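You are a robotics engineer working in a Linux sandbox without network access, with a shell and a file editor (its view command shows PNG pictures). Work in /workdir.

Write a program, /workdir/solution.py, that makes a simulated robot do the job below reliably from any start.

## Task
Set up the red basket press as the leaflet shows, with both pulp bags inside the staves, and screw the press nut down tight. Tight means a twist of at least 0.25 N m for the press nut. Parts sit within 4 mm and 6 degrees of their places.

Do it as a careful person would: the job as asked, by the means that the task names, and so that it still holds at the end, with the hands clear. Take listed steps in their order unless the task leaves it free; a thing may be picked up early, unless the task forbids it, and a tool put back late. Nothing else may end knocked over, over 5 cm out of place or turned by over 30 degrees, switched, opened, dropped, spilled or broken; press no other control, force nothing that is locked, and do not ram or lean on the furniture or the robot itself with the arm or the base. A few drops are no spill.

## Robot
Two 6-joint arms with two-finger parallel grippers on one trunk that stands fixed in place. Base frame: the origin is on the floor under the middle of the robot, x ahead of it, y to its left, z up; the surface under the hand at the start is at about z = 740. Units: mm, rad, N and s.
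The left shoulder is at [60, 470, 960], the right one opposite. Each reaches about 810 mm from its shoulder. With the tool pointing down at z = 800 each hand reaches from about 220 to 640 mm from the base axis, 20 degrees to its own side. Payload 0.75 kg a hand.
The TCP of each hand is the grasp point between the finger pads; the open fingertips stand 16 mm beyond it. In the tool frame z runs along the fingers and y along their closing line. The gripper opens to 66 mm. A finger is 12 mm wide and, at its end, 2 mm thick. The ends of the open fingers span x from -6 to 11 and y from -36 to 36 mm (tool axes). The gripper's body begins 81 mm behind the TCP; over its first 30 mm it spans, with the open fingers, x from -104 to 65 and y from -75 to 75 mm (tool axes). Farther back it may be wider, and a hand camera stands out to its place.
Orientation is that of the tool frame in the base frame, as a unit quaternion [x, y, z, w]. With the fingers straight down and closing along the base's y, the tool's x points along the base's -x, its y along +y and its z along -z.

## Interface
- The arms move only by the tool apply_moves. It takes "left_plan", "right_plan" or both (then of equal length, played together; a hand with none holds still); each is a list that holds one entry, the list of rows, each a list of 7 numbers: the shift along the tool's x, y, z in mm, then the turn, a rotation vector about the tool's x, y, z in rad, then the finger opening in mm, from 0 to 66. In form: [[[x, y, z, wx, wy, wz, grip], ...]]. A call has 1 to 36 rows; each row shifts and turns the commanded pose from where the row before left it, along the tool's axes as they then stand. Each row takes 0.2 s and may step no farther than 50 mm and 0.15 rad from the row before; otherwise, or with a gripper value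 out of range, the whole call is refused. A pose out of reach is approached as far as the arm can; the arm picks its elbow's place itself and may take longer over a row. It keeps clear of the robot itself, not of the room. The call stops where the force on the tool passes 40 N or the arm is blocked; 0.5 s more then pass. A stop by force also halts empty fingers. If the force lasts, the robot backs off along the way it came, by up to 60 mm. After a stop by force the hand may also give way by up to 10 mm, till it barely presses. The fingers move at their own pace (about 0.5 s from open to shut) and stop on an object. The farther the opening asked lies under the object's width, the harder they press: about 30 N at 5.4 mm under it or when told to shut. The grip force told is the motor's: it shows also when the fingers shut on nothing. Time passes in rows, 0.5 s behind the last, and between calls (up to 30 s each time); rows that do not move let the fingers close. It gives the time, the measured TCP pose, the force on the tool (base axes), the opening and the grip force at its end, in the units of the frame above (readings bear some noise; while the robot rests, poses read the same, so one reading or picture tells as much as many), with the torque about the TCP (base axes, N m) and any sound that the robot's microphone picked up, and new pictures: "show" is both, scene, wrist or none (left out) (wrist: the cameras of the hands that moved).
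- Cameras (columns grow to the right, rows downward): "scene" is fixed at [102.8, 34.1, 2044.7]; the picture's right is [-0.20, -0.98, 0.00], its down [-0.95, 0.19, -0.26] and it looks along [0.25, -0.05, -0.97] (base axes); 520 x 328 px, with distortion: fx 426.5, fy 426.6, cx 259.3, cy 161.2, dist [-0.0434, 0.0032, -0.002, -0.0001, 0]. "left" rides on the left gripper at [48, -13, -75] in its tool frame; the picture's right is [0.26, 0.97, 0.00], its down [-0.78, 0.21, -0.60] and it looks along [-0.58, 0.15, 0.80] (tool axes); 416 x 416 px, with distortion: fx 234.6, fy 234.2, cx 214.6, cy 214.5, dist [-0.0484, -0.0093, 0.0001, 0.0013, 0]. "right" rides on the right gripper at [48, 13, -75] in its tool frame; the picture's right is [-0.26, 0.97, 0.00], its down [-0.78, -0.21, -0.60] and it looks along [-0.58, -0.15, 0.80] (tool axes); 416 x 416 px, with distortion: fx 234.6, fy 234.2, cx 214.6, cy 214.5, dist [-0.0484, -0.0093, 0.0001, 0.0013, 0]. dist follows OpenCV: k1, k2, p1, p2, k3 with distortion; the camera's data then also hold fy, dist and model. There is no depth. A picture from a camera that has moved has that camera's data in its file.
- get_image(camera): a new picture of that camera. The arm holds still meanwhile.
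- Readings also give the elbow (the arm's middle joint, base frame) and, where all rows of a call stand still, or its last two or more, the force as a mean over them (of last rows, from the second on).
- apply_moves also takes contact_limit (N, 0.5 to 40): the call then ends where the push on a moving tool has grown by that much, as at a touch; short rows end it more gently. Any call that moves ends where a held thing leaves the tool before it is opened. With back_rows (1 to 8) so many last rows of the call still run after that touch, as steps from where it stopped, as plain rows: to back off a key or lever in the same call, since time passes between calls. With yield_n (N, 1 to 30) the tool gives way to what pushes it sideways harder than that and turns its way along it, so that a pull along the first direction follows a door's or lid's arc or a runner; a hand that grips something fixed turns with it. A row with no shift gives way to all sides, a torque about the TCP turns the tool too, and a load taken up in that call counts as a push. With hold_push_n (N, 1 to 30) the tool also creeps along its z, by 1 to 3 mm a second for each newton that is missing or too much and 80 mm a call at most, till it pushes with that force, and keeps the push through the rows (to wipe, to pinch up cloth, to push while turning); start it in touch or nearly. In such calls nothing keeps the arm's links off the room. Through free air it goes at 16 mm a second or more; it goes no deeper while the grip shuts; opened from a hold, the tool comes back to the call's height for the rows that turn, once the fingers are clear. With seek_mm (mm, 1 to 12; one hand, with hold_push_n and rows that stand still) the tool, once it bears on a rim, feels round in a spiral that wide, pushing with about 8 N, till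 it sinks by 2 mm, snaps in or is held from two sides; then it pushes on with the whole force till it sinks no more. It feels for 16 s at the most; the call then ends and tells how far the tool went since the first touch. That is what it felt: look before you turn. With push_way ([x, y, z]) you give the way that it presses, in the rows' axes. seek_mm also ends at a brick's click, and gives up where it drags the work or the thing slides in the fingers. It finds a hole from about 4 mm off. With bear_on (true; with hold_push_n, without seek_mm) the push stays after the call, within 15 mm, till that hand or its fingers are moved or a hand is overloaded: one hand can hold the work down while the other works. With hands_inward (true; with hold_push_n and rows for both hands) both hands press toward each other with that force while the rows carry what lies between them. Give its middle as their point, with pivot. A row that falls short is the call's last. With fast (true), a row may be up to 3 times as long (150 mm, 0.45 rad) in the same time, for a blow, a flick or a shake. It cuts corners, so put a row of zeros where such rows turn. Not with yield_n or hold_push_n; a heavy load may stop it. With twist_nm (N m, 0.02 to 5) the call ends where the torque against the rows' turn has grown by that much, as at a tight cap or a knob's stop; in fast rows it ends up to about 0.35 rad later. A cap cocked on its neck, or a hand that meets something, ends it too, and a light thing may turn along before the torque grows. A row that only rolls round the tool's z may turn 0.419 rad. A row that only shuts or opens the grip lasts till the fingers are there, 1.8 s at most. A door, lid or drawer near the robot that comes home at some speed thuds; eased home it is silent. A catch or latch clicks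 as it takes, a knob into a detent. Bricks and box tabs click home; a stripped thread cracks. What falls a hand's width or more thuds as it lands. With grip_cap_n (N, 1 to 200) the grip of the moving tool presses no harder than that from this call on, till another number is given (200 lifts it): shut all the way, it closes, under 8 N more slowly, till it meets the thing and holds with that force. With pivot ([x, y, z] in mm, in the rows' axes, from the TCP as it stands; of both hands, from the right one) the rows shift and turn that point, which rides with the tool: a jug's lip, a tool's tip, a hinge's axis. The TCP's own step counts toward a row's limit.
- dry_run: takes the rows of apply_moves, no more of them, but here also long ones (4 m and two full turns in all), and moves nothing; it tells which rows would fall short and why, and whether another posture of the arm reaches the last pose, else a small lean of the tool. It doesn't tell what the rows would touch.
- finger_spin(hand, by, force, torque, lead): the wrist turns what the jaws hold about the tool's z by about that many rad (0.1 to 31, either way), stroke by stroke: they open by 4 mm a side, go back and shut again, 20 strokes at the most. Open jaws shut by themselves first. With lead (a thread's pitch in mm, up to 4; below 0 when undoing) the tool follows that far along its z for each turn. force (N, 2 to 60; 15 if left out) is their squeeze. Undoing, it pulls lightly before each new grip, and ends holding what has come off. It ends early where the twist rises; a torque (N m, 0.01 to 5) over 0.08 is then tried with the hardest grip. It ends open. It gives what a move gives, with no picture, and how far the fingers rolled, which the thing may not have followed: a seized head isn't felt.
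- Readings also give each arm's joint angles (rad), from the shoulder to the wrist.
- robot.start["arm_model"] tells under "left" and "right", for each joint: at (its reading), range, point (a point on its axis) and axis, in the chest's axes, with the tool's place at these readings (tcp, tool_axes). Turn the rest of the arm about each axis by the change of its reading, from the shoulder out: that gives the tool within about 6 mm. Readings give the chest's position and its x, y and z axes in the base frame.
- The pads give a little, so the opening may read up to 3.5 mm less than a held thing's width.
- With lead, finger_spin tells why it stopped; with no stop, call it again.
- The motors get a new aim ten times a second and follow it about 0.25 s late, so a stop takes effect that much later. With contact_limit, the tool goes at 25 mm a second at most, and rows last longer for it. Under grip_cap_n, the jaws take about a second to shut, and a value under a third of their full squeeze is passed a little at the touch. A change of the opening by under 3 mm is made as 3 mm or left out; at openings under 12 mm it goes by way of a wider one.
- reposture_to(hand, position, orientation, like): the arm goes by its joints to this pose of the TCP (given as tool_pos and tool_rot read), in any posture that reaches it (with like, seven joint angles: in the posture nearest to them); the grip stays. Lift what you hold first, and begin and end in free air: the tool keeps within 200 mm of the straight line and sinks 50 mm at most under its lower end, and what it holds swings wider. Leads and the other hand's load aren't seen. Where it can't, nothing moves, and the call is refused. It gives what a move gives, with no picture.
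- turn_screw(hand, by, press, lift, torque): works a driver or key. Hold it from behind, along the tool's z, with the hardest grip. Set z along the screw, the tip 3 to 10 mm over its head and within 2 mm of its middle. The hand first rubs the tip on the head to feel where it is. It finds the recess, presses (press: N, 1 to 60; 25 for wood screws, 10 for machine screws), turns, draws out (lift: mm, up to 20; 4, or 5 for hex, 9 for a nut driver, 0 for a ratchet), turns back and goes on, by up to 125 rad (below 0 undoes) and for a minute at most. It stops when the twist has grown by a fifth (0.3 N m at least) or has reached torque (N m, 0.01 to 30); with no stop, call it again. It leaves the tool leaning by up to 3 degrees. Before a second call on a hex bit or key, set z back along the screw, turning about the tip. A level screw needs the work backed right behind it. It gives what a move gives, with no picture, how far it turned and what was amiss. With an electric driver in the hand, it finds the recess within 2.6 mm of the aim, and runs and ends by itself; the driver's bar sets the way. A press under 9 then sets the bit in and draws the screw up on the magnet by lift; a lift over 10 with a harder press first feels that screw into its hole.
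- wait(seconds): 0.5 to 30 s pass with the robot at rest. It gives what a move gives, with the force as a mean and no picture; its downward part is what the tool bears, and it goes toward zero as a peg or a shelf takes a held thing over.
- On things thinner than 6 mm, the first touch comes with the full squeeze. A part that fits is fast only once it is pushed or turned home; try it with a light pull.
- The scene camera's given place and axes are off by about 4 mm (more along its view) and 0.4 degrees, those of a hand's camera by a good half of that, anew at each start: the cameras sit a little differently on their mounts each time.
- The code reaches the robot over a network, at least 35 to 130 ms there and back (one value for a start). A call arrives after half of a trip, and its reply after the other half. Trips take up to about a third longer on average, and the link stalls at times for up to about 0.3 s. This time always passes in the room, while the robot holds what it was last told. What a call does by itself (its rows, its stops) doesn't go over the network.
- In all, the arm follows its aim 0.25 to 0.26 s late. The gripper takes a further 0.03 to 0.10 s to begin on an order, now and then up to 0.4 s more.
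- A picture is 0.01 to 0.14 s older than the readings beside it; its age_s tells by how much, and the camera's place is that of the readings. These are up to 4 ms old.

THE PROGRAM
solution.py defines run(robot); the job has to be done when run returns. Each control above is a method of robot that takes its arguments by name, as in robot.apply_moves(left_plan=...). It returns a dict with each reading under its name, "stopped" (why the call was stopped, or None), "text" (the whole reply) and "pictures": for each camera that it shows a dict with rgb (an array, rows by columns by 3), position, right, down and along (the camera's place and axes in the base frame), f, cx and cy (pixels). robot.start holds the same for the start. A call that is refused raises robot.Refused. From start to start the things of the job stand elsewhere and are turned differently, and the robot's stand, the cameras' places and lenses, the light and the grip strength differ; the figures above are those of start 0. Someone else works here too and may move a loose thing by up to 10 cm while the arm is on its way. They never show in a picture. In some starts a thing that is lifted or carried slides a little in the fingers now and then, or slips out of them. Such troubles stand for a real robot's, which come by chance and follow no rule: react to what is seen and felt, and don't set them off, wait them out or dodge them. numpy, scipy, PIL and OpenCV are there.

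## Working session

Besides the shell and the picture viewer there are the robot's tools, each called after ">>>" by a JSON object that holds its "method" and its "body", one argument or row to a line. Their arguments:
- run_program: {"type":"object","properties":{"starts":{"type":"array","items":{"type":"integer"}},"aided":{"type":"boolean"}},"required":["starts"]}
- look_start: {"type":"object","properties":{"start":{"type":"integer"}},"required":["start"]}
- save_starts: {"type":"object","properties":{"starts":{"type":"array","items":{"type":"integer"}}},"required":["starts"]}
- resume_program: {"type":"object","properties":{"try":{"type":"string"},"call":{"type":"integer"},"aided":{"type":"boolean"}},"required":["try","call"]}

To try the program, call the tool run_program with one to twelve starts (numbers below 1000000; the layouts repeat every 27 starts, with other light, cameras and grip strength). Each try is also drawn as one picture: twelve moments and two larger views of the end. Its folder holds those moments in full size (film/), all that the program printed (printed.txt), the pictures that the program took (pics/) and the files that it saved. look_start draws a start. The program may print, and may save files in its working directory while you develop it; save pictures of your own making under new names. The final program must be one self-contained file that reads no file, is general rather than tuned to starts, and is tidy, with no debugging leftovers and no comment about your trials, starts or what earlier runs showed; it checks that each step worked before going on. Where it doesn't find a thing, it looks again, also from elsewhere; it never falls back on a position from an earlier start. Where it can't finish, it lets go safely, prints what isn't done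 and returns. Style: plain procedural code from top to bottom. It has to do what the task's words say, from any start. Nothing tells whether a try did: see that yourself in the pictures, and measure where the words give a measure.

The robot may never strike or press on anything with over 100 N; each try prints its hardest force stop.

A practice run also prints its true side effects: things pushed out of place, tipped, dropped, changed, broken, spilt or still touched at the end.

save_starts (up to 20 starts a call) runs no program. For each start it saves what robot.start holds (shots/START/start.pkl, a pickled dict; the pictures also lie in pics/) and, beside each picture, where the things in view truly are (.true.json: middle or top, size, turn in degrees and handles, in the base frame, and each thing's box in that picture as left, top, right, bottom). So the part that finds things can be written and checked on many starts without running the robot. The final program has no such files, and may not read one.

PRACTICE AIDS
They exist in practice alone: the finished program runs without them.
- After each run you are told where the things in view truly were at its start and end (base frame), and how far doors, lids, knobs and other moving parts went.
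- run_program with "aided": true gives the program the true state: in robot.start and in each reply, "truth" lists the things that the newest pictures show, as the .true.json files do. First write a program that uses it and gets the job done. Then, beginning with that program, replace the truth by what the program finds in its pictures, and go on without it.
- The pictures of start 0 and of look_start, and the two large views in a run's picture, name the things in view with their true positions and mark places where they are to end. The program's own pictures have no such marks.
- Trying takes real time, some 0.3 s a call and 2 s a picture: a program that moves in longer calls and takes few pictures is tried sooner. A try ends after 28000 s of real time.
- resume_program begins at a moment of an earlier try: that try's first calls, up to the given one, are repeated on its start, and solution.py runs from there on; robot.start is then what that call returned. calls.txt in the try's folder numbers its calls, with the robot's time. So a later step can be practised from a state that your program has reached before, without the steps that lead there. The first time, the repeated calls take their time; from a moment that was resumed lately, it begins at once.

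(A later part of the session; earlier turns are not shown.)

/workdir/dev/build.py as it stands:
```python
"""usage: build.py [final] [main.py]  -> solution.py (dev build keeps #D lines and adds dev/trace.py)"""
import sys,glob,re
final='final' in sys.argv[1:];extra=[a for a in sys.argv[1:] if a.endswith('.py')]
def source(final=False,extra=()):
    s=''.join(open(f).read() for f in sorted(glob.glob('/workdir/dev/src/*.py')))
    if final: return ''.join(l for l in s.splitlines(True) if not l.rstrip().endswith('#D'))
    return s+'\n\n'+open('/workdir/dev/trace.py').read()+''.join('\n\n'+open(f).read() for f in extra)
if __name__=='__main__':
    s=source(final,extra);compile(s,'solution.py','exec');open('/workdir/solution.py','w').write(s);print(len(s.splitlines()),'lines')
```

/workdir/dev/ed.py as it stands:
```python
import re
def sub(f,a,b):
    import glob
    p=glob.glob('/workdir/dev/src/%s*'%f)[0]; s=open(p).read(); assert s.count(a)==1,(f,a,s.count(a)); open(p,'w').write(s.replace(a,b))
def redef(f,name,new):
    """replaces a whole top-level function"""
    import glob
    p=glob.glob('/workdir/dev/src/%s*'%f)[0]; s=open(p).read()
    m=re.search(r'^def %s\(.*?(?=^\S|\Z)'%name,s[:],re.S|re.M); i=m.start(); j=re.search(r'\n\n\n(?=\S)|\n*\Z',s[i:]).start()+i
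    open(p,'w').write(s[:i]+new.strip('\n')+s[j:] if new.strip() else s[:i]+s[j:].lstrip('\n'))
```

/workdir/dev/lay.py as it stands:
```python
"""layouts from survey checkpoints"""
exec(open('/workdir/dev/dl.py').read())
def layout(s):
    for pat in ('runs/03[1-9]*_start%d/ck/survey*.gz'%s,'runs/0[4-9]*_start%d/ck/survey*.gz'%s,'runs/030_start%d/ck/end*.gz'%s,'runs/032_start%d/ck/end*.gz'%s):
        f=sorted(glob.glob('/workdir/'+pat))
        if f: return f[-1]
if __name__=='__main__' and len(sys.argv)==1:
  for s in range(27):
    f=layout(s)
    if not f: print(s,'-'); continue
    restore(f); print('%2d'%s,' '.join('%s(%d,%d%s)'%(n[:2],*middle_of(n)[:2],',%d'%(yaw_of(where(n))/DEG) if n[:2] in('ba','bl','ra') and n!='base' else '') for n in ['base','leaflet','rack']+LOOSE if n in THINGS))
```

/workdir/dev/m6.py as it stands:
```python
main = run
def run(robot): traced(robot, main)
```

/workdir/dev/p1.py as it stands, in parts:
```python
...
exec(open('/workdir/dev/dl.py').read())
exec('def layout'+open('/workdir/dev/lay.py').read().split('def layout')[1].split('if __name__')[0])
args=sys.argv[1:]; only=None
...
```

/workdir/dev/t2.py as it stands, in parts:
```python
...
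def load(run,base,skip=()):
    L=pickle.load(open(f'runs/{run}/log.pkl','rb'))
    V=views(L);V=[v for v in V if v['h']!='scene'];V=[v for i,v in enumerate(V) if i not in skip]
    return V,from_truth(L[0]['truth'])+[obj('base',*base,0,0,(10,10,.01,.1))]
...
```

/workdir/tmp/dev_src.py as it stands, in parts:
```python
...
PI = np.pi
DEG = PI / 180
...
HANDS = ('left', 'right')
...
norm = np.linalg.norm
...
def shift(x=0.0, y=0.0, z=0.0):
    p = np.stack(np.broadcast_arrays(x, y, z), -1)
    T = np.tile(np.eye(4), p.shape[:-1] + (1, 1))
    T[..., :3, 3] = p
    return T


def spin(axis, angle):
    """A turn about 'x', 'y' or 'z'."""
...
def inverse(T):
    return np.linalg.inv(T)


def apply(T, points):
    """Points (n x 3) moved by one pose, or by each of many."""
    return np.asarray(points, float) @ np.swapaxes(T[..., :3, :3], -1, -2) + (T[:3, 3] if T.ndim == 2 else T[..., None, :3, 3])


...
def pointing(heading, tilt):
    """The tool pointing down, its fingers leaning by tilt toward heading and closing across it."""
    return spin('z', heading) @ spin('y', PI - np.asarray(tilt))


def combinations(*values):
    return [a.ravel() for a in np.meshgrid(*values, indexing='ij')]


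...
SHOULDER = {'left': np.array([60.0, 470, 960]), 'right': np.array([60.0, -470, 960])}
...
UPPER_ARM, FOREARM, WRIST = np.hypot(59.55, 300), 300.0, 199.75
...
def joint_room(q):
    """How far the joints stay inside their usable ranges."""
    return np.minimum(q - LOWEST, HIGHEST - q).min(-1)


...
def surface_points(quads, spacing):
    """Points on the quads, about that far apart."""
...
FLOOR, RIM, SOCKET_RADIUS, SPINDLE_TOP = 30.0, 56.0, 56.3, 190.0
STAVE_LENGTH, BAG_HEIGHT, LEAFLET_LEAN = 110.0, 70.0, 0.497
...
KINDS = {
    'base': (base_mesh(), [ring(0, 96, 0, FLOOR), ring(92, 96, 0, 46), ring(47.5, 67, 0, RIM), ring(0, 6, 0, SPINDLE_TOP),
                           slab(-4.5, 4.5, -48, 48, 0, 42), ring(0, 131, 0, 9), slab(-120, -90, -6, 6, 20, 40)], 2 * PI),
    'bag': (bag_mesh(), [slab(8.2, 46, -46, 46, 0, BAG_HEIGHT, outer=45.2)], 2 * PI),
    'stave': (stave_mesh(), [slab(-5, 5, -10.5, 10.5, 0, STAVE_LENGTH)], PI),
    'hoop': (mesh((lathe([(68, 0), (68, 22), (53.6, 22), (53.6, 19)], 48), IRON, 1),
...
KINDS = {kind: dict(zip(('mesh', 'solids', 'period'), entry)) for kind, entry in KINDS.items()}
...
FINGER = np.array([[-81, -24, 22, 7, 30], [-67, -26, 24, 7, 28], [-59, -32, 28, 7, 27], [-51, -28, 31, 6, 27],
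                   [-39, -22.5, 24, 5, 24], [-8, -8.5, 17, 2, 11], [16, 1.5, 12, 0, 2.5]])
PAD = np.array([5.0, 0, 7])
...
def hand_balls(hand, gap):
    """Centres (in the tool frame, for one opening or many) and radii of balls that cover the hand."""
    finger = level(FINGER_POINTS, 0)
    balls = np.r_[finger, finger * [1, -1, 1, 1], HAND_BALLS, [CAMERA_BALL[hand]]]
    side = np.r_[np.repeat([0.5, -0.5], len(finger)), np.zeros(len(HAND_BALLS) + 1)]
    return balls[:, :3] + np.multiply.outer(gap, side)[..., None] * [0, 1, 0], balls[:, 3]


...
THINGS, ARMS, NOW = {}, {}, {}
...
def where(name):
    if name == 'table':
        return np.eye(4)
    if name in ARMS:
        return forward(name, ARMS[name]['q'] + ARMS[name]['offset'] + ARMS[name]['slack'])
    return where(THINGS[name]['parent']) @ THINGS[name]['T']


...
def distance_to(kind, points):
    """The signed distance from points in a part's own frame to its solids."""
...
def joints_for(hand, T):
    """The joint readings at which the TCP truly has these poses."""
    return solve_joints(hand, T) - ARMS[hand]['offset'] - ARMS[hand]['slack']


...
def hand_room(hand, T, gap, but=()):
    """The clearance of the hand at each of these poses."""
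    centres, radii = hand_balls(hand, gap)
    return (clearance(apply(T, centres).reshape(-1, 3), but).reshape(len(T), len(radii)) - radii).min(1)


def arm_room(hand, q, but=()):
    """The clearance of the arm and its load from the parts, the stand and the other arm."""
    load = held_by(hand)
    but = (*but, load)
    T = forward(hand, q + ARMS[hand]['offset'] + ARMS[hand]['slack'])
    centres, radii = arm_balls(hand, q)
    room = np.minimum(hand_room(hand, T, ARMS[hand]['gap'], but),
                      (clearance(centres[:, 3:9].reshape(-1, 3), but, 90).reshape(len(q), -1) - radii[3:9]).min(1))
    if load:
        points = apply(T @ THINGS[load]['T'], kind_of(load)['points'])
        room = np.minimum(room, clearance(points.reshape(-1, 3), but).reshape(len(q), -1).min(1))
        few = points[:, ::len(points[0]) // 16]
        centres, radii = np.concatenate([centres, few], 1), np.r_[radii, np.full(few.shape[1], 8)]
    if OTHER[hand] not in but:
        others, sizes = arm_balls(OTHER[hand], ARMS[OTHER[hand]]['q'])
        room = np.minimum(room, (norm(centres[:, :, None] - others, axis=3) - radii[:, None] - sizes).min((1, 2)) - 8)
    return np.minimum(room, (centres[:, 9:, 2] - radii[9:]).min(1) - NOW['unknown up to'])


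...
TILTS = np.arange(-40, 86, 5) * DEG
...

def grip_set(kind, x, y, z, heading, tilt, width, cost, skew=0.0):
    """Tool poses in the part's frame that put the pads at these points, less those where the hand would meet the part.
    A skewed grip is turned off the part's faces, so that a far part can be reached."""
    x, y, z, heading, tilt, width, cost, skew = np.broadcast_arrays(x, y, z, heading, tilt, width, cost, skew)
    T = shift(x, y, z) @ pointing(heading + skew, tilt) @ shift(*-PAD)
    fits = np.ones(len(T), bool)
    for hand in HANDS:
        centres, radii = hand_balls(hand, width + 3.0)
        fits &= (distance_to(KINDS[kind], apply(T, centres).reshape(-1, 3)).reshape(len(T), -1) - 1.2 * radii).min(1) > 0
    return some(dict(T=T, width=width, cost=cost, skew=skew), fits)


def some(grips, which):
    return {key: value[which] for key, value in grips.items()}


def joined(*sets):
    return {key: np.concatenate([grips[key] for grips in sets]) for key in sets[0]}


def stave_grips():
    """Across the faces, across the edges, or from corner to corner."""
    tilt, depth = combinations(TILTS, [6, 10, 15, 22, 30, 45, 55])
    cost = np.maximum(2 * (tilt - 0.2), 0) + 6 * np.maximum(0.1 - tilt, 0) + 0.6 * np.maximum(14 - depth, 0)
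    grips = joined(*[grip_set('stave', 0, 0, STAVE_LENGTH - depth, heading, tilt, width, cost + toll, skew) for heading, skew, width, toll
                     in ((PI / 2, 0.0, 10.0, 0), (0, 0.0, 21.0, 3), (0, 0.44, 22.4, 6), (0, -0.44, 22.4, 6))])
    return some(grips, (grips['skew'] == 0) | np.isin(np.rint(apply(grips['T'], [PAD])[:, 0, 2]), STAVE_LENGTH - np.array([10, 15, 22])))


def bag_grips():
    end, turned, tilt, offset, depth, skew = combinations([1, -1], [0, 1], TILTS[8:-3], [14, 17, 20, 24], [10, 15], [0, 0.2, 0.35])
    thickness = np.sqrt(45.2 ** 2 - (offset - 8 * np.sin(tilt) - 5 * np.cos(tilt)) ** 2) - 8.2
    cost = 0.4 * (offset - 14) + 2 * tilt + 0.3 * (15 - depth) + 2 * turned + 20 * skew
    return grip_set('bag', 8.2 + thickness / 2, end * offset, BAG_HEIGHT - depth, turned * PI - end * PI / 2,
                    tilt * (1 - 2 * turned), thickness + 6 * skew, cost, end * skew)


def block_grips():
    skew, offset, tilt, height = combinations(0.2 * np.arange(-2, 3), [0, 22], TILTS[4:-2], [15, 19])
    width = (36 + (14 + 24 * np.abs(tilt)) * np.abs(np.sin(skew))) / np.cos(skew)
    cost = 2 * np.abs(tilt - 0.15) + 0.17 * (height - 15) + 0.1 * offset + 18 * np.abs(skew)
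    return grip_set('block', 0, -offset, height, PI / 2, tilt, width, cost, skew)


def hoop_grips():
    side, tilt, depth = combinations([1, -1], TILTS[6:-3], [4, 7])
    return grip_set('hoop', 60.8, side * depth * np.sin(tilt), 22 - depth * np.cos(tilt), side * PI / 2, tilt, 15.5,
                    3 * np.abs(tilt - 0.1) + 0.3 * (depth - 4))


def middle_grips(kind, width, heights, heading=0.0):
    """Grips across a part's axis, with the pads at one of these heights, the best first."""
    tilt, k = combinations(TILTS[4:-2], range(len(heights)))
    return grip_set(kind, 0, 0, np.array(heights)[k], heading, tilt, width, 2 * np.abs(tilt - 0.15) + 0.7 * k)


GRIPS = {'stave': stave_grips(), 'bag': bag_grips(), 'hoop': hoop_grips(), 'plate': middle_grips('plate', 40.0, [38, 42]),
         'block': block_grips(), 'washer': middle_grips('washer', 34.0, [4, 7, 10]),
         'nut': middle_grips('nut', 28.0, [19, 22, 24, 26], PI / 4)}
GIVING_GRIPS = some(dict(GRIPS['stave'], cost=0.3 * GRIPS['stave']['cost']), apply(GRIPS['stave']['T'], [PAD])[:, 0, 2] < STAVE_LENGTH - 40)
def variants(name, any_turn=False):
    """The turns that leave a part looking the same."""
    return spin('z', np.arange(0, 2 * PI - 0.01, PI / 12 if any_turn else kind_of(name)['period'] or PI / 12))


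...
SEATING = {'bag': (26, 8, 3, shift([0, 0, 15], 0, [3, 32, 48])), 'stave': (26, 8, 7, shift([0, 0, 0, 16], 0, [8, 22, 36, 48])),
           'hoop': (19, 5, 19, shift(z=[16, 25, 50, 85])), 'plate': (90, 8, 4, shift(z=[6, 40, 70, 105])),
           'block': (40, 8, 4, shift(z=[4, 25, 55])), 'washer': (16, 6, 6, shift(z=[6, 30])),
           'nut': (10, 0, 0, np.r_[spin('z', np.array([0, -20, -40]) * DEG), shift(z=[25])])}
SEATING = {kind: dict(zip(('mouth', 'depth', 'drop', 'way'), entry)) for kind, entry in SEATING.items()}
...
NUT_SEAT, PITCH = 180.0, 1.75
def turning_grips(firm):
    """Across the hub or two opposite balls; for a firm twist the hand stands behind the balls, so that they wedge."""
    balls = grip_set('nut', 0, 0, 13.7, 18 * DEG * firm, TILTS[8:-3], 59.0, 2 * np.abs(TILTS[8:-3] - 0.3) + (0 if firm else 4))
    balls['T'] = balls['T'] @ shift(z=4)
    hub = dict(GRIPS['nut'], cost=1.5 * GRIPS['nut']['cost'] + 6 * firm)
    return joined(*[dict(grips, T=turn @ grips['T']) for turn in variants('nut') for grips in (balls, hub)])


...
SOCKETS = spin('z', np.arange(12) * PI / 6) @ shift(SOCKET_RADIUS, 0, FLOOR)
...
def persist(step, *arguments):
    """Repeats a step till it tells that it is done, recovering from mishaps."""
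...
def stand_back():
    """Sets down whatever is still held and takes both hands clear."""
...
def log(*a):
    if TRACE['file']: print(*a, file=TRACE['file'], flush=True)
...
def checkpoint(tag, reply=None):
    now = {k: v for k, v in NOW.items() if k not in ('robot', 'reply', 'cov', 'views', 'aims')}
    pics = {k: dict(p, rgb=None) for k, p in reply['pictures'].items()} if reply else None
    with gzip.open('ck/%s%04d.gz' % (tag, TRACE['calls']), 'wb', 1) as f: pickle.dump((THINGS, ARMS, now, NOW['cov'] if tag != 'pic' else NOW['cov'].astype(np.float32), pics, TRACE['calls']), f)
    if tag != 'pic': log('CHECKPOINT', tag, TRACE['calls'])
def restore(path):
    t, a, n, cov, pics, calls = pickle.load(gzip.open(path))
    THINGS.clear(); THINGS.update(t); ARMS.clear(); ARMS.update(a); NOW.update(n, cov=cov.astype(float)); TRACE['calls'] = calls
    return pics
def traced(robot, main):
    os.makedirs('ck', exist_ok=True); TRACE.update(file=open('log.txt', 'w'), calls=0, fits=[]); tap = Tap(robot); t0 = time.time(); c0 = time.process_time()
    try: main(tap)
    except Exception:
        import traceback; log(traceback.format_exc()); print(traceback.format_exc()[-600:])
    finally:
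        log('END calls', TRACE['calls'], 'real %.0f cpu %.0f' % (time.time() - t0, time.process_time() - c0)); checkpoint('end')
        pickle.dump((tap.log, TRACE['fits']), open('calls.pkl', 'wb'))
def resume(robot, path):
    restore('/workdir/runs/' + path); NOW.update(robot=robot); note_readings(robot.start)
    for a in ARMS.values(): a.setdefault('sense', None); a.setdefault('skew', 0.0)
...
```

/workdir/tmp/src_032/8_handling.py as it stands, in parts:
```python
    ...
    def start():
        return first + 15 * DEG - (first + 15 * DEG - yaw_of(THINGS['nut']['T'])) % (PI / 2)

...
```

```bash
cd /workdir && export OMP_NUM_THREADS=1 OPENBLAS_NUM_THREADS=1 && python - <<'E'
import pickle
s=pickle.load(open('/workdir/shots/13/start.pkl','rb')); m=s['arm_model']['left']; print(m if not isinstance(m,dict) else {k:(v if k!='joints' else [(j['at'],j['range']) for j in v]) for k,v in m.items()})
E
cat > tmp/t1.py <<'E'
exec(open('/workdir/dev/dl.py').read())
exec('def layout'+open('/workdir/dev/lay.py').read().split('def layout')[1].split('if __name__')[0])
restore(layout(13)); NOW.update({'unknown up to':0,'seated':[]})
def report(name,goal,way,G,lim=1.5):
    out=[]
    for hand in HANDS:
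      for t in variants(name):
        T=goal@way[:,None]@t@G['T']; w=norm(T[...,:3,3]-WRIST*T[...,:3,2]-SHOULDER[hand],axis=-1)
        room=np.min([hand_room(hand,s,G['width']+6,[name]) for s in T],0)
        q=joints_for(hand,T); jr=joint_room(q).min(0)-np.maximum(w.max(0)-600,0)*.01
        for k in np.argsort(-jr+1000*(room<lim))[:3]:
            if room[k]>lim: out.append((-jr[k],' '.join(map(str,(hand,'jr %.3f skew %.2f tilt %d'%(jr[k],G['skew'][k],np.arccos(-G['T'][k,2,2])/DEG+.5),apply(G['T'][k],PAD).round(),w[:,k].round(),room[k].round(1),q[0,k])))))
    for _,l in sorted(out)[:5]: print(l)
    print()
for lim in (1.5,-3):
  report('bag 0',where('base')@shift(z=FLOOR),SEATING['bag']['way'],GRIPS['bag'],lim)
  report('stave 0',where('base')@SOCKETS[0],SEATING['stave']['way'],GRIPS['stave'],lim)
E
python tmp/t1.py
```

```text
{'at': [0.87982, 0.1597, 0.0, 1.28858, 0.0, 1.71566, 0.8772], 'range': [[-3.05433, 3.05433], [-1.81514, 1.22173], [0.0, 0.0], [0.03491, 3.10669], [-3.05433, 3.05433], [-1.8326, 2.19911], [-3.05433, 3.05433]], 'point': [[60.0, 470.0, -48.0], [60.0, 470.0, 0.0], [60.0, 470.0, 0.0], [127.9, 387.9, 286.7], [254.4, 235.0, 311.2], [317.6, 158.5, 323.4], [316.1, 160.3, 218.7]], 'axis': [[0.0, 0.0, -1.0], [0.7706, 0.6373, 0.0], [0.0, 0.0, 0.0], [0.7706, 0.6373, 0.0], [-0.6325, 0.7648, -0.1222], [0.7706, 0.6373, 0.0], [0.0143, -0.0173, 0.9997]], 'slides': [False, False, False, False, False, False, False], 'tcp': [314.9, 161.9, 123.7], 'tool_axes': [[-0.9999, 0.0017, 0.0135], [0.0019, 0.9998, 0.0173], [-0.0135, 0.0173, -0.9998]]}
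right jr -0.153 skew -0.00 tilt 70 [ 25. -24.  60.] [593. 591. 604.] 5.7 [0.43 1.28 0.61 1.35 1.06 1.42]
right jr -0.178 skew -0.00 tilt 70 [ 25. -24.  60.] [594. 592. 605.] 9.3 [ 0.44  1.26  0.6   1.34  1.06 -1.7 ]
right jr -0.190 skew -0.00 tilt 70 [ 25. -24.  55.] [594. 592. 605.] 9.3 [ 0.44  1.28  0.59  1.34  1.06 -1.71]
left jr -0.291 skew 0.00 tilt 65 [25. 24. 60.] [597. 596. 609.] 3.1 [-0.46  1.26  0.54 -1.19  1.06  1.6 ]
left jr -0.314 skew 0.00 tilt 65 [26. 20. 60.] [599. 598. 612.] 4.3 [-0.46  1.28  0.5  -1.18  1.07  1.57]

right jr -0.101 skew 0.00 tilt 85 [  0.   0. 104.] [594. 593. 592. 602.] 2.7 [ 0.91  1.28  0.58 -1.67  0.92  1.89]
right jr -0.111 skew 0.00 tilt 80 [  0.   0. 104.] [595. 594. 594. 603.] 5.4 [ 0.91  1.25  0.58 -1.54  0.89  1.78]
right jr -0.111 skew 0.00 tilt 85 [  0.   0. 100.] [595. 594. 593. 602.] 2.7 [ 0.91  1.29  0.58 -1.67  0.92  1.89]
left jr -0.120 skew 0.00 tilt 85 [  0.   0. 104.] [595. 594. 593. 603.] 2.7 [-0.92  1.28  0.57  1.69  0.92 -1.87]
left jr -0.130 skew 0.00 tilt 85 [  0.   0. 100.] [596. 594. 593. 603.] 2.7 [-0.92  1.29  0.57  1.69  0.92 -1.88]

right jr -0.153 skew -0.00 tilt 70 [ 25. -24.  60.] [593. 591. 604.] 5.7 [0.43 1.28 0.61 1.35 1.06 1.42]
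right jr -0.166 skew -0.00 tilt 70 [ 25. -24.  55.] [594. 591. 604.] 0.7 [0.43 1.29 0.6  1.35 1.06 1.41]
right jr -0.178 skew -0.00 tilt 70 [ 25. -24.  60.] [594. 592. 605.] 9.3 [ 0.44  1.26  0.6   1.34  1.06 -1.7 ]
left jr -0.291 skew 0.00 tilt 65 [25. 24. 55.] [597. 596. 609.] -1.7 [-0.46  1.27  0.54 -1.2   1.06  1.6 ]
left jr -0.291 skew 0.00 tilt 65 [25. 24. 60.] [597. 596. 609.] 3.1 [-0.46  1.26  0.54 -1.19  1.06  1.6 ]

right jr 0.131 skew 0.44 tilt 85 [  0.   0. 100.] [542. 541. 540. 550.] -2.5 [ 0.79  1.03  1.12 -2.47  0.59  2.62]
right jr 0.125 skew 0.44 tilt 85 [ 0.  0. 95.] [543. 541. 540. 551.] -2.5 [ 0.79  1.04  1.12 -2.48  0.59  2.63]
right jr 0.116 skew 0.44 tilt 85 [ 0.  0. 88.] [543. 542. 540. 551.] -2.5 [ 0.79  1.05  1.11 -2.48  0.6   2.64]
left jr 0.115 skew -0.44 tilt 85 [  0.   0. 100.] [543. 541. 540. 551.] -2.5 [-0.79  1.03  1.12  2.48  0.58 -2.61]
left jr 0.109 skew -0.44 tilt 85 [ 0.  0. 95.] [543. 542. 541. 551.] -2.5 [-0.79  1.04  1.11  2.49  0.59 -2.61]
```

```bash
cd /workdir && export OMP_NUM_THREADS=1 OPENBLAS_NUM_THREADS=1 && cat > tmp/t2.py <<'E'
exec(open('/workdir/dev/dl.py').read())
def closed(kind,T):
    P=surface_points(KINDS[kind]['mesh']['quads'],2.5)
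    x,y,z=np.moveaxis(apply(inverse(T),P),-1,0)
    x0,x1,recess=(np.interp(z,FINGER[:,0],FINGER[:,k]) for k in (1,2,3))
    between=(x>x0)&(x<x1)&(z<16)&(np.abs(y)<36)
    hi,lo=np.where(between,y-recess,-99).max(1),np.where(between,y+recess,99).min(1)
    return hi-lo,(hi+lo)/2
G=dict(GRIPS,nut2=turning_grips(False),nut3=turning_grips(True))
for k,g in G.items():
    t=time.time(); w,c=closed(k.strip('23'),g['T'])
    for s in np.unique(np.abs(g['skew'])):
        m=np.abs(g['skew'])==s; print(k,s,'dw',np.percentile((w-g['width'])[m],[0,10,50,90,100]),'c',np.percentile(c[m],[0,10,50,90,100]),'%.1f'%(time.time()-t))
E
python tmp/t2.py
```

```text
stave 0.0 dw [-0.76 -0.38 -0.09 -0.02 -0.  ] c [-0.04 -0.    0.    0.    0.07] 0.0
stave 0.44 dw [-1.4  -1.2  -0.48 -0.25 -0.11] c [-0.15 -0.07  0.    0.07  0.15] 0.0
bag 0.0 dw [-1.7  -1.02 -0.45 -0.    0.5 ] c [-0.73 -0.31 -0.    0.31  0.73] 0.1
bag 0.2 dw [-3.4  -3.06 -2.32 -1.5  -1.25] c [-2.5  -1.97  0.    1.97  2.5 ] 0.1
hoop 0.0 dw [-1.55 -1.54 -1.41 -1.03 -0.48] c [-0.73 -0.24  0.    0.24  0.73] 0.0
plate 0.0 dw [-1.17 -0.94 -0.24 -0.09 -0.01] c [-0.  0.  0.  0.  0.] 0.0
block 0.0 dw [-0.47 -0.19 -0.06 -0.01 -0.  ] c [-0.02 -0.    0.    0.    0.04] 0.0
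block 0.2 dw [-6.19 -4.56 -2.52 -1.42 -0.87] c [-1.13 -0.38 -0.    0.38  1.13] 0.0
block 0.4 dw [-12.02  -9.15  -2.95  -1.08   0.16] c [-3.78 -1.36 -0.    1.36  3.78] 0.0
washer 0.0 dw [-1.33 -1.12 -0.72 -0.13 -0.06] c [0. 0. 0. 0. 0.] 0.0
nut 0.0 dw [-0.89 -0.47 -0.14  0.55  1.28] c [-0. -0. -0.  0.  0.] 0.0
nut2 0.0 dw [-0.89 -0.57 -0.23 -0.02  1.28] c [-0. -0.  0.  0.  0.] 0.0
nut3 0.0 dw [-3.29 -3.29 -0.23 -0.02  1.28] c [-0.   -0.    0.    0.38  0.58] 0.0
```

```bash
cd /workdir && export OMP_NUM_THREADS=1 OPENBLAS_NUM_THREADS=1 && python - <<'E'
exec(open('dev/ed.py').read())
redef('7','grip_set','''
def grip_set(kind, x, y, z, heading, tilt, cost, skew=0.0):
    """Tool poses in the part's frame with the pads shut on it at these points, less those where the hand would meet the
    part. A skewed grip is turned off the part's faces, which lets a hand reach farther."""
    x, y, z, heading, tilt, cost, skew = np.broadcast_arrays(x, y, z, heading, tilt, cost, skew)
    T = shift(x, y, z) @ pointing(heading + skew, tilt) @ shift(*-PAD)
    x, y, z = np.moveaxis(apply(inverse(T), surface_points(KINDS[kind]['mesh']['quads'], 2.5)), -1, 0)
    back, front, recess = (np.interp(z, FINGER[:, 0], FINGER[:, k]) for k in (1, 2, 3))
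    between = (x > back) & (x < front) & (np.abs(y) < 36) & (z < FINGER[-1, 0])
    high, low = np.where(between, y - recess, -36).max(1), np.where(between, y + recess, 36).min(1)
    T, fits = T @ shift(y=(high + low) / 2), high - low < 61
    for hand in HANDS:
        centres, radii = hand_balls(hand, high - low + 3.5)
        fits &= (distance_to(KINDS[kind], apply(T, centres).reshape(-1, 3)).reshape(len(T), -1) - 1.2 * radii).min(1) > 0
    return some(dict(T=T, width=high - low, cost=cost, skew=skew), fits)
''')
redef('7','stave_grips','''
def stave_grips():
    """Across the faces, across the edges, or skewed from corner to corner."""
    def grips(heading, tilts, depths, toll, skew=0.0):
        tilt, depth = combinations(tilts, depths)
        cost = toll + np.maximum(2 * (tilt - 0.2), 0) + 6 * np.maximum(0.1 - tilt, 0) + 0.6 * np.maximum(14 - depth, 0)
        return grip_set('stave', 0, 0, STAVE_LENGTH - depth, heading, tilt, cost, skew)
    return joined(*[grips(heading, TILTS, [6, 10, 15, 22, 30, 45, 55], toll) for heading, toll in ((PI / 2, 0), (0, 3))],
                  *[grips(0, TILTS[12:], [10, 15], toll, side * skew) for side in (1, -1) for skew, toll in ((0.14, 6), (0.44, 6), (0.87, 9))])
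''')
redef('7','bag_grips','''
def bag_grips():
    end, turned, tilt, offset, depth, skew = combinations([1, -1], [0, 1], TILTS[8:-3], [14, 17, 20, 24], [10, 15], [0, 0.2, 0.35])
    cost = 0.4 * (offset - 14) + 2 * tilt + 0.3 * (15 - depth) + 2 * turned + 20 * skew
    return grip_set('bag', 26, end * offset, BAG_HEIGHT - depth, turned * PI - end * PI / 2, tilt * (1 - 2 * turned), cost, end * skew)
''')
redef('7','block_grips','''
def block_grips():
    skew, offset, tilt, height = combinations(0.2 * np.arange(-2, 3), [0, 22], TILTS[4:-2], [15, 19])
    cost = 2 * np.abs(tilt - 0.15) + 0.17 * (height - 15) + 0.1 * offset + 18 * np.abs(skew)
    return grip_set('block', 0, -offset, height, PI / 2, tilt, cost, skew)
''')
sub('7',"side * PI / 2, tilt, 15.5,\n                    3 *","side * PI / 2, tilt,\n                    3 *")
sub('7',"def middle_grips(kind, width, heights, heading=0.0)","def middle_grips(kind, heights, heading=0.0)")
sub('7',"heading, tilt, width, 2 * np.abs(tilt - 0.15) + 0.7 * k)","heading, tilt, 2 * np.abs(tilt - 0.15) + 0.7 * k)")
sub('7',"middle_grips('plate', 40.0, [38, 42])","middle_grips('plate', [38, 42])")
sub('7',"middle_grips('washer', 34.0, [4, 7, 10]),\n         'nut': middle_grips('nut', 28.0, [19, 22, 24, 26], PI / 4)}","middle_grips('washer', [4, 7, 10]), 'nut': middle_grips('nut', [19, 22, 24, 26], PI / 4)}")
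sub('8',"TILTS[8:-3], 59.0, 2 *","TILTS[8:-3], 2 *")
E
python - <<'E'
exec(open('dev/dl.py').read())
for k,g in dict(GRIPS,a=turning_grips(False),b=turning_grips(True)).items(): print(k,len(g['T']),{float(a):int(b) for a,b in zip(*np.unique(g['skew'].round(2),return_counts=True))},np.percentile(g['width'],[0,50,100]))
print(len(GIVING_GRIPS['T']))
E
python tmp/t1.py | head -12
(python dev/p1.py -k bag,block 2 4 6 9 12 15 16 17 18 19 > tmp/a.txt & python dev/p1.py -k bag,block 13 21 24 25 26 > tmp/b.txt; wait; cat tmp/a.txt tmp/b.txt); (python dev/p1.py -k stave 13  > tmp/a.txt & python dev/p1.py -k stave 2 24 > tmp/b.txt; wait; cat tmp/a.txt tmp/b.txt)
```

```text
stave 532 {-0.87: 28, -0.44: 28, -0.14: 28, 0.0: 364, 0.14: 28, 0.44: 28, 0.87: 28} [ 9.54 20.55 22.29]
bag 1430 {-0.35: 235, -0.2: 240, 0.0: 480, 0.2: 240, 0.35: 235} [31.08 35.29 38.44]
hoop 60 {0.0: 60} [13.95 14.13 20.77]
plate 40 {0.0: 40} [38.83 39.76 39.99]
block 400 {-0.4: 80, -0.2: 80, 0.0: 80, 0.2: 80, 0.4: 80} [35.53 39.85 53.6 ]
washer 60 {0.0: 60} [32.67 33.28 33.94]
nut 56 {0.0: 56} [27.11 27.87 42.48]
a 284 {0.0: 284} [27.11 27.93 59.1 ]
b 224 {0.0: 224} [27.11 27.87 42.48]
104
right jr 0.229 skew -0.35 tilt 60 [ 21. -22.  60.] [548. 548. 561.] 1.6 [ 0.54  0.98  1.08  1.35  0.59 -1.65]
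left jr 0.227 skew 0.35 tilt 60 [21. 22. 60.] [549. 549. 562.] 1.6 [-0.54  0.98  1.07 -1.32  0.59  1.65]
right jr 0.221 skew -0.35 tilt 65 [ 21. -22.  60.] [542. 541. 554.] 1.7 [ 0.53  0.98  1.12  1.57  0.61 -1.87]
left jr 0.220 skew 0.35 tilt 65 [21. 22. 60.] [543. 542. 555.] 1.7 [-0.53  0.98  1.11 -1.54  0.61  1.87]
right jr 0.219 skew -0.35 tilt 60 [ 21. -22.  55.] [548. 548. 561.] 1.6 [ 0.54  0.99  1.07  1.36  0.59 -1.67]

right jr 0.102 skew 0.14 tilt 70 [  0.  -0. 100.] [580. 580. 580. 591.] 4.8 [ 0.86  1.1   0.78 -1.38  0.69  1.66]
right jr 0.098 skew 0.14 tilt 75 [  0.  -0. 100.] [576. 576. 576. 586.] 4.8 [ 0.87  1.11  0.82 -1.58  0.7   1.84]
left jr 0.097 skew -0.14 tilt 70 [  0.   0. 100.] [581. 581. 581. 592.] 4.8 [-0.87  1.1   0.77  1.39  0.69 -1.64]
left jr 0.096 skew -0.14 tilt 75 [  0.   0. 100.] [577. 577. 577. 587.] 4.8 [-0.88  1.11  0.82  1.59  0.7  -1.82]
right jr 0.096 skew 0.14 tilt 70 [ 0. -0. 95.] [580. 580. 580. 591.] 4.8 [ 0.86  1.11  0.78 -1.39  0.68  1.67]

 2 bag:l5 bag:l6 block:r8 8s
 4 bag:r3 bag:l12 block:r4 11s
 6 bag:l9 bag:lT13 block:r3 37s
 9 bag:l5 bag:l12 block:r15s-23 16s
12 bag:r4 bag:r13 block:r1 10s
15 bag:l8 bag:r11 block:rT10 11s
16 bag:r4 bag:rT13 block:r1 35s
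17 bag:l4 bag:r6 block:r9s11 7s
18 bag:r4 bag:l7 block:r9s-23 10s
19 bag:l3 bag:l8 block:r7s-11 9s
13 bag:r14s-11 bag:r10 block:r10s-11 93s
21 bag:l5 bag:l7 block:r7 8s
24 bag:l6 bag:l6 block:r7s-11 9s
25 bag:l7 bag:lT23s20 block:r2 10s
26 bag:r3 bag:r10 block:r12 6s
13 l21s-8 lH6 lH4 lH4 l3 l2 l1 l1 lH7 lH6 lH7 l12 167s
 2 l5 lH6 l0 l4 lH5 l2 l1 l0 l4 l15 l10s50 l18 54s
24 l5 lH6 l1 l5 lH5 l2 l1 l0 l4 l18s50 l10s50 lT14 57s
```

```bash
cd /workdir && export OMP_NUM_THREADS=1 OPENBLAS_NUM_THREADS=1 && python - <<'E'
exec(open('dev/ed.py').read())
sub('7',"def grip_set(kind, x, y, z, heading, tilt, cost, skew=0.0):","def grip_set(kind, x, y, z, heading, tilt, cost, skew=0.0, widest=61):")
sub('7',"high - low < 61","high - low < widest")
sub('7',"+ 0.3 * (depth - 4))","+ 0.3 * (depth - 4), widest=15.5)")
sub('7',"def middle_grips(kind, heights, heading=0.0)","def middle_grips(kind, width, heights, heading=0.0)")
sub('7',"+ 0.7 * k)","+ 0.7 * k, widest=width + 1.5)")
sub('7',"middle_grips('plate', [38, 42])","middle_grips('plate', 40, [38, 42])")
sub('7',"'washer': middle_grips('washer', [4, 7, 10]), 'nut': middle_grips('nut', [19","'washer': middle_grips('washer', 34, [4, 7, 10]),\n         'nut': middle_grips('nut', 28, [19")
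sub('8',"grip_set('nut', 0, 0, 13.7, 18 * DEG * firm, TILTS","grip_set('nut', 0, 0, 13.7, 0, TILTS")
sub('8',"balls['T'] = balls['T'] @ shift(z=4)","balls['T'] = spin('z', 18 * DEG * firm) @ balls['T'] @ shift(z=4)")
redef('7','bag_grips','''
def bag_grips():
    """Across the flat and the round side, beside the middle, where the spindle will be."""
    def grips(tilts, offsets, skews):
        end, turned, tilt, offset, depth, skew = combinations([1, -1], [0, 1], tilts, offsets, [10, 15], skews)
        cost = 0.4 * (offset - 14) + 2 * tilt + 0.3 * (15 - depth) + 2 * turned + 20 * skew
        return grip_set('bag', 26, end * offset, BAG_HEIGHT - depth, turned * PI - end * PI / 2, tilt * (1 - 2 * turned), cost, end * skew)
    return joined(grips(TILTS[8:-3], [14, 17, 20, 24], [0.0]), grips(TILTS[13:-3], [19, 24], [0.2, 0.35]))
''')
E
python - <<'E'
exec(open('dev/dl.py').read())
for k,g in dict(GRIPS,a=turning_grips(False),b=turning_grips(True)).items(): print(k,len(g['T']),{float(a):int(b) for a,b in zip(*np.unique(g['skew'].round(2),return_counts=True))},np.percentile(g['width'],[0,50,100]))
E
grep -n "CHECKPOINT\|^STEP" runs/032_start9/log.txt | tail -5
cat > dev/m8.py <<'E'
def rest(robot):
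    resume(robot, CK)
    todo = [(name, advance, [name], shift(z=z)) for name, z in (('hoop', 121), ('plate', 100), ('block', 150), ('washer', 174), ('nut', NUT_SEAT)) if name not in NOW['seated']]
    for label, *step in todo + [('screwing', screw_down)]:
        log('STEP', label); persist(*step); checkpoint('step')
    stand_back()
CK = 'XX'
def run(robot): traced(robot, rest)
E
```

```text
stave 532 {-0.87: 28, -0.44: 28, -0.14: 28, 0.0: 364, 0.14: 28, 0.44: 28, 0.87: 28} [ 9.54 20.55 22.29]
bag 800 {-0.35: 80, -0.2: 80, 0.0: 480, 0.2: 80, 0.35: 80} [32.12 34.93 36.59]
hoop 52 {0.0: 52} [13.95 14.09 15.02]
plate 40 {0.0: 40} [38.83 39.76 39.99]
block 400 {-0.4: 80, -0.2: 80, 0.0: 80, 0.2: 80, 0.4: 80} [35.53 39.85 53.6 ]
washer 60 {0.0: 60} [32.67 33.28 33.94]
nut 49 {0.0: 49} [27.11 27.86 29.28]
a 256 {0.0: 256} [27.11 27.9  59.1 ]
b 256 {0.0: 256} [27.11 27.9  59.1 ]
1630:CHECKPOINT mishap 661
1639:CHECKPOINT mishap 663
1648:CHECKPOINT mishap 665
1657:CHECKPOINT mishap 667
1663:CHECKPOINT end 670
```

```bash
cd /workdir && python dev/build.py dev/m6.py
```

```text
2038 lines
```

>>> {"method": "run_program", "body": {
  "starts": [13,9,24,25]
}}

```text
start 13: the program ran to its end; ended at 41 s after 14 calls; force stops 0; side effects: none; picture: runs/038_start13/film.png
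truly, at the start (base frame, mm): oak stave middle [411.0, 288.0, 803.0], turned -95.0 degrees; oak stave middle [407.0, 238.0, 803.0], turned -95.0 degrees; oak stave middle [402.0, 189.0, 803.0], turned -95.0 degrees; oak stave middle [477.0, 282.0, 803.0], turned -95.0 degrees; oak stave middle [473.0, 233.0, 803.0], turned -95.0 degrees; oak stave middle [468.0, 183.0, 803.0], turned -95.0 degrees; oak stave middle [543.0, 277.0, 803.0], turned -95.0 degrees; oak stave middle [538.0, 227.0, 803.0], turned -95.0 degrees; oak stave middle [534.0, 177.0, 803.0], turned -95.0 degrees; oak stave middle [608.0, 271.0, 803.0], turned -95.0 degrees; oak stave middle [604.0, 221.0, 803.0], turned -95.0 degrees; oak stave middle [600.0, 171.0, 803.0], turned -95.0 degrees; pulp bag middle [415.0, 66.0, 775.0], turned 0.0 degrees; pulp bag middle [407.0, -25.0, 775.0], turned -104.0 degrees; iron hoop middle [639.0, -168.0, 751.0], turned 13.0 degrees; pressing plate middle [481.0, -201.0, 765.0], turned -175.0 degrees
truly, at the end (base frame, mm): oak stave middle [411.0, 288.0, 803.0], turned -95.0 degrees; oak stave middle [407.0, 238.0, 803.0], turned -95.0 degrees; oak stave middle [402.0, 189.0, 803.0], turned -95.0 degrees; oak stave middle [477.0, 282.0, 803.0], turned -95.0 degrees; oak stave middle [473.0, 233.0, 803.0], turned -95.0 degrees; oak stave middle [468.0, 183.0, 803.0], turned -95.0 degrees; oak stave middle [543.0, 277.0, 803.0], turned -95.0 degrees; oak stave middle [538.0, 227.0, 803.0], turned -95.0 degrees; oak stave middle [534.0, 177.0, 803.0], turned -95.0 degrees; oak stave middle [608.0, 271.0, 803.0], turned -95.0 degrees; oak stave middle [604.0, 221.0, 803.0], turned -95.0 degrees; oak stave middle [600.0, 171.0, 803.0], turned -95.0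 degrees; pulp bag middle [415.0, 66.0, 775.0], turned 0.0 degrees; pulp bag middle [407.0, -25.0, 775.0], turned -104.0 degrees; iron hoop middle [639.0, -168.0, 751.0], turned 13.0 degrees; pressing plate middle [481.0, -201.0, 765.0], turned -175.0 degrees
Not done: finding the parts and all that follows, because the leaflet was not found.

start 9: the program ran to its end; ended at 1215 s after 584 calls; force stops 0; side effects: none; picture: runs/038_start9/film.png
truly, at the start (base frame, mm): oak stave middle [381.0, 294.0, 803.0], turned -70.0 degrees; oak stave middle [398.0, 247.0, 803.0], turned -70.0 degrees; oak stave middle [416.0, 200.0, 803.0], turned -70.0 degrees; oak stave middle [443.0, 317.0, 803.0], turned -70.0 degrees; oak stave middle [460.0, 270.0, 803.0], turned -70.0 degrees; oak stave middle [478.0, 223.0, 803.0], turned -70.0 degrees; oak stave middle [505.0, 340.0, 803.0], turned -70.0 degrees; oak stave middle [522.0, 293.0, 803.0], turned -70.0 degrees; oak stave middle [540.0, 246.0, 803.0], turned -70.0 degrees; oak stave middle [567.0, 363.0, 803.0], turned -70.0 degrees; oak stave middle [584.0, 316.0, 803.0], turned -70.0 degrees; oak stave middle [601.0, 269.0, 803.0], turned -70.0 degrees; pulp bag middle [265.0, 247.0, 775.0], turned 105.0 degrees; pulp bag middle [303.0, -14.0, 775.0], turned -92.0 degrees; iron hoop middle [481.0, -218.0, 751.0], turned -21.0 degrees; pressing plate middle [311.0, -248.0, 765.0], turned -73.0 degrees
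truly, at the end (base frame, mm): oak stave middle [498.0, 49.0, 825.0], turned 150.0 degrees; oak stave middle [395.0, 245.0, 803.0], turned -69.0 degrees; oak stave middle [413.0, 199.0, 803.0], turned -69.0 degrees; oak stave middle [526.0, 0.0, 825.0], turned -90.0 degrees; oak stave middle [442.0, 49.0, 825.0], turned 30.0 degrees; oak stave middle [475.0, 223.0, 803.0], turned -69.0 degrees; oak stave middle [498.0, -48.0, 825.0], turned -150.0 degrees; oak stave middle [470.0, 56.0, 825.0], turned -180.0 degrees; oak stave middle [536.0, 247.0, 803.0], turned -69.0 degrees; oak stave middle [519.0, -28.0, 825.0], turned -120.0 degrees; oak stave middle [519.0, 28.0, 825.0], turned -60.0 degrees; oak stave middle [289.0, -114.0, 795.0], turned 98.0 degrees; pulp bag middle [445.0, 0.0, 805.0], turned 89.0 degrees; pulp bag middle [496.0, 0.0, 805.0], turned -91.0 degrees; iron hoop middle [481.0, -218.0, 751.0], turned -21.0 degrees; pressing plate middle [311.0, -248.0, 765.0], turned -73.0 degrees
Not done: stave 8 of 12 and all that follows, because the stave 9 would not go in.

start 24: the program ran to its end; ended at 915 s after 398 calls; force stops 0; side effects: none; picture: runs/038_start24/film.png
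truly, at the start (base frame, mm): oak stave middle [465.0, 406.0, 803.0], turned -111.0 degrees; oak stave middle [447.0, 359.0, 803.0], turned -111.0 degrees; oak stave middle [428.0, 313.0, 803.0], turned -111.0 degrees; oak stave middle [526.0, 382.0, 803.0], turned -111.0 degrees; oak stave middle [508.0, 336.0, 803.0], turned -111.0 degrees; oak stave middle [490.0, 289.0, 803.0], turned -111.0 degrees; oak stave middle [588.0, 358.0, 803.0], turned -111.0 degrees; oak stave middle [570.0, 312.0, 803.0], turned -111.0 degrees; oak stave middle [551.0, 265.0, 803.0], turned -111.0 degrees; oak stave middle [649.0, 334.0, 803.0], turned -111.0 degrees; oak stave middle [631.0, 288.0, 803.0], turned -111.0 degrees; oak stave middle [613.0, 241.0, 803.0], turned -111.0 degrees; pulp bag middle [395.0, 117.0, 775.0], turned 48.0 degrees; pulp bag middle [350.0, -1.0, 775.0], turned -175.0 degrees; iron hoop middle [562.0, -120.0, 751.0], turned -74.0 degrees; pressing plate middle [345.0, -179.0, 765.0], turned 174.0 degrees
truly, at the end (base frame, mm): oak stave middle [576.0, 50.0, 825.0], turned -90.0 degrees; oak stave middle [568.0, 22.0, 825.0], turned -120.0 degrees; oak stave middle [492.0, 99.0, 825.0], turned -150.0 degrees; oak stave middle [569.0, 78.0, 825.0], turned -60.0 degrees; oak stave middle [520.0, 106.0, 825.0], turned -180.0 degrees; oak stave middle [548.0, 2.0, 825.0], turned 30.0 degrees; oak stave middle [548.0, 99.0, 825.0], turned 150.0 degrees; oak stave middle [471.0, 78.0, 825.0], turned 60.0 degrees; oak stave middle [520.0, -6.0, 825.0], turned -1.0 degrees; oak stave middle [542.0, -43.0, 750.0], turned 107.0 degrees; oak stave middle [654.0, 287.0, 803.0], turned -79.0 degrees; oak stave middle [668.0, 238.0, 803.0], turned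 -79.0 degrees; pulp bag middle [547.0, 50.0, 805.0], turned -90.0 degrees; pulp bag middle [495.0, 50.0, 805.0], turned 90.0 degrees; iron hoop middle [562.0, -120.0, 751.0], turned -74.0 degrees; pressing plate middle [345.0, -179.0, 765.0], turned 174.0 degrees
Not done: stave 10 of 12 and all that follows, because the stave 11 was not found.

start 25: the program ran to its end; ended at 193 s after 77 calls; force stops 0; side effects: none; picture: runs/038_start25/film.png
truly, at the start (base frame, mm): oak stave middle [309.0, 327.0, 803.0], turned -98.0 degrees; oak stave middle [302.0, 278.0, 803.0], turned -98.0 degrees; oak stave middle [295.0, 228.0, 803.0], turned -98.0 degrees; oak stave middle [375.0, 318.0, 803.0], turned -98.0 degrees; oak stave middle [367.0, 269.0, 803.0], turned -98.0 degrees; oak stave middle [360.0, 219.0, 803.0], turned -98.0 degrees; oak stave middle [440.0, 309.0, 803.0], turned -98.0 degrees; oak stave middle [433.0, 259.0, 803.0], turned -98.0 degrees; oak stave middle [426.0, 210.0, 803.0], turned -98.0 degrees; oak stave middle [505.0, 299.0, 803.0], turned -98.0 degrees; oak stave middle [498.0, 250.0, 803.0], turned -98.0 degrees; oak stave middle [491.0, 200.0, 803.0], turned -98.0 degrees; pulp bag middle [590.0, 125.0, 775.0], turned -109.0 degrees; pulp bag middle [325.0, 91.0, 775.0], turned 0.0 degrees; iron hoop middle [519.0, -159.0, 751.0], turned 46.0 degrees; pressing plate middle [338.0, -172.0, 765.0], turned -45.0 degrees
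truly, at the end (base frame, mm): oak stave middle [309.0, 327.0, 803.0], turned -98.0 degrees; oak stave middle [302.0, 278.0, 803.0], turned -98.0 degrees; oak stave middle [295.0, 228.0, 803.0], turned -98.0 degrees; oak stave middle [375.0, 318.0, 803.0], turned -98.0 degrees; oak stave middle [367.0, 269.0, 803.0], turned -98.0 degrees; oak stave middle [360.0, 219.0, 803.0], turned -98.0 degrees; oak stave middle [440.0, 309.0, 803.0], turned -98.0 degrees; oak stave middle [433.0, 259.0, 803.0], turned -98.0 degrees; oak stave middle [426.0, 210.0, 803.0], turned -98.0 degrees; oak stave middle [505.0, 299.0, 803.0], turned -98.0 degrees; oak stave middle [498.0, 250.0, 803.0], turned -98.0 degrees; oak stave middle [491.0, 200.0, 803.0], turned -98.0 degrees; pulp bag middle [592.0, 125.0, 775.0], turned -109.0 degrees; pulp bag middle [497.0, -1.0, 805.0], turned -91.0 degrees; iron hoop middle [519.0, -159.0, 751.0], turned 46.0 degrees; pressing plate middle [338.0, -172.0, 765.0], turned -45.0 degrees
Not done: the near pulp bag and all that follows, because no hand can bring the bag 0 to its place.
```

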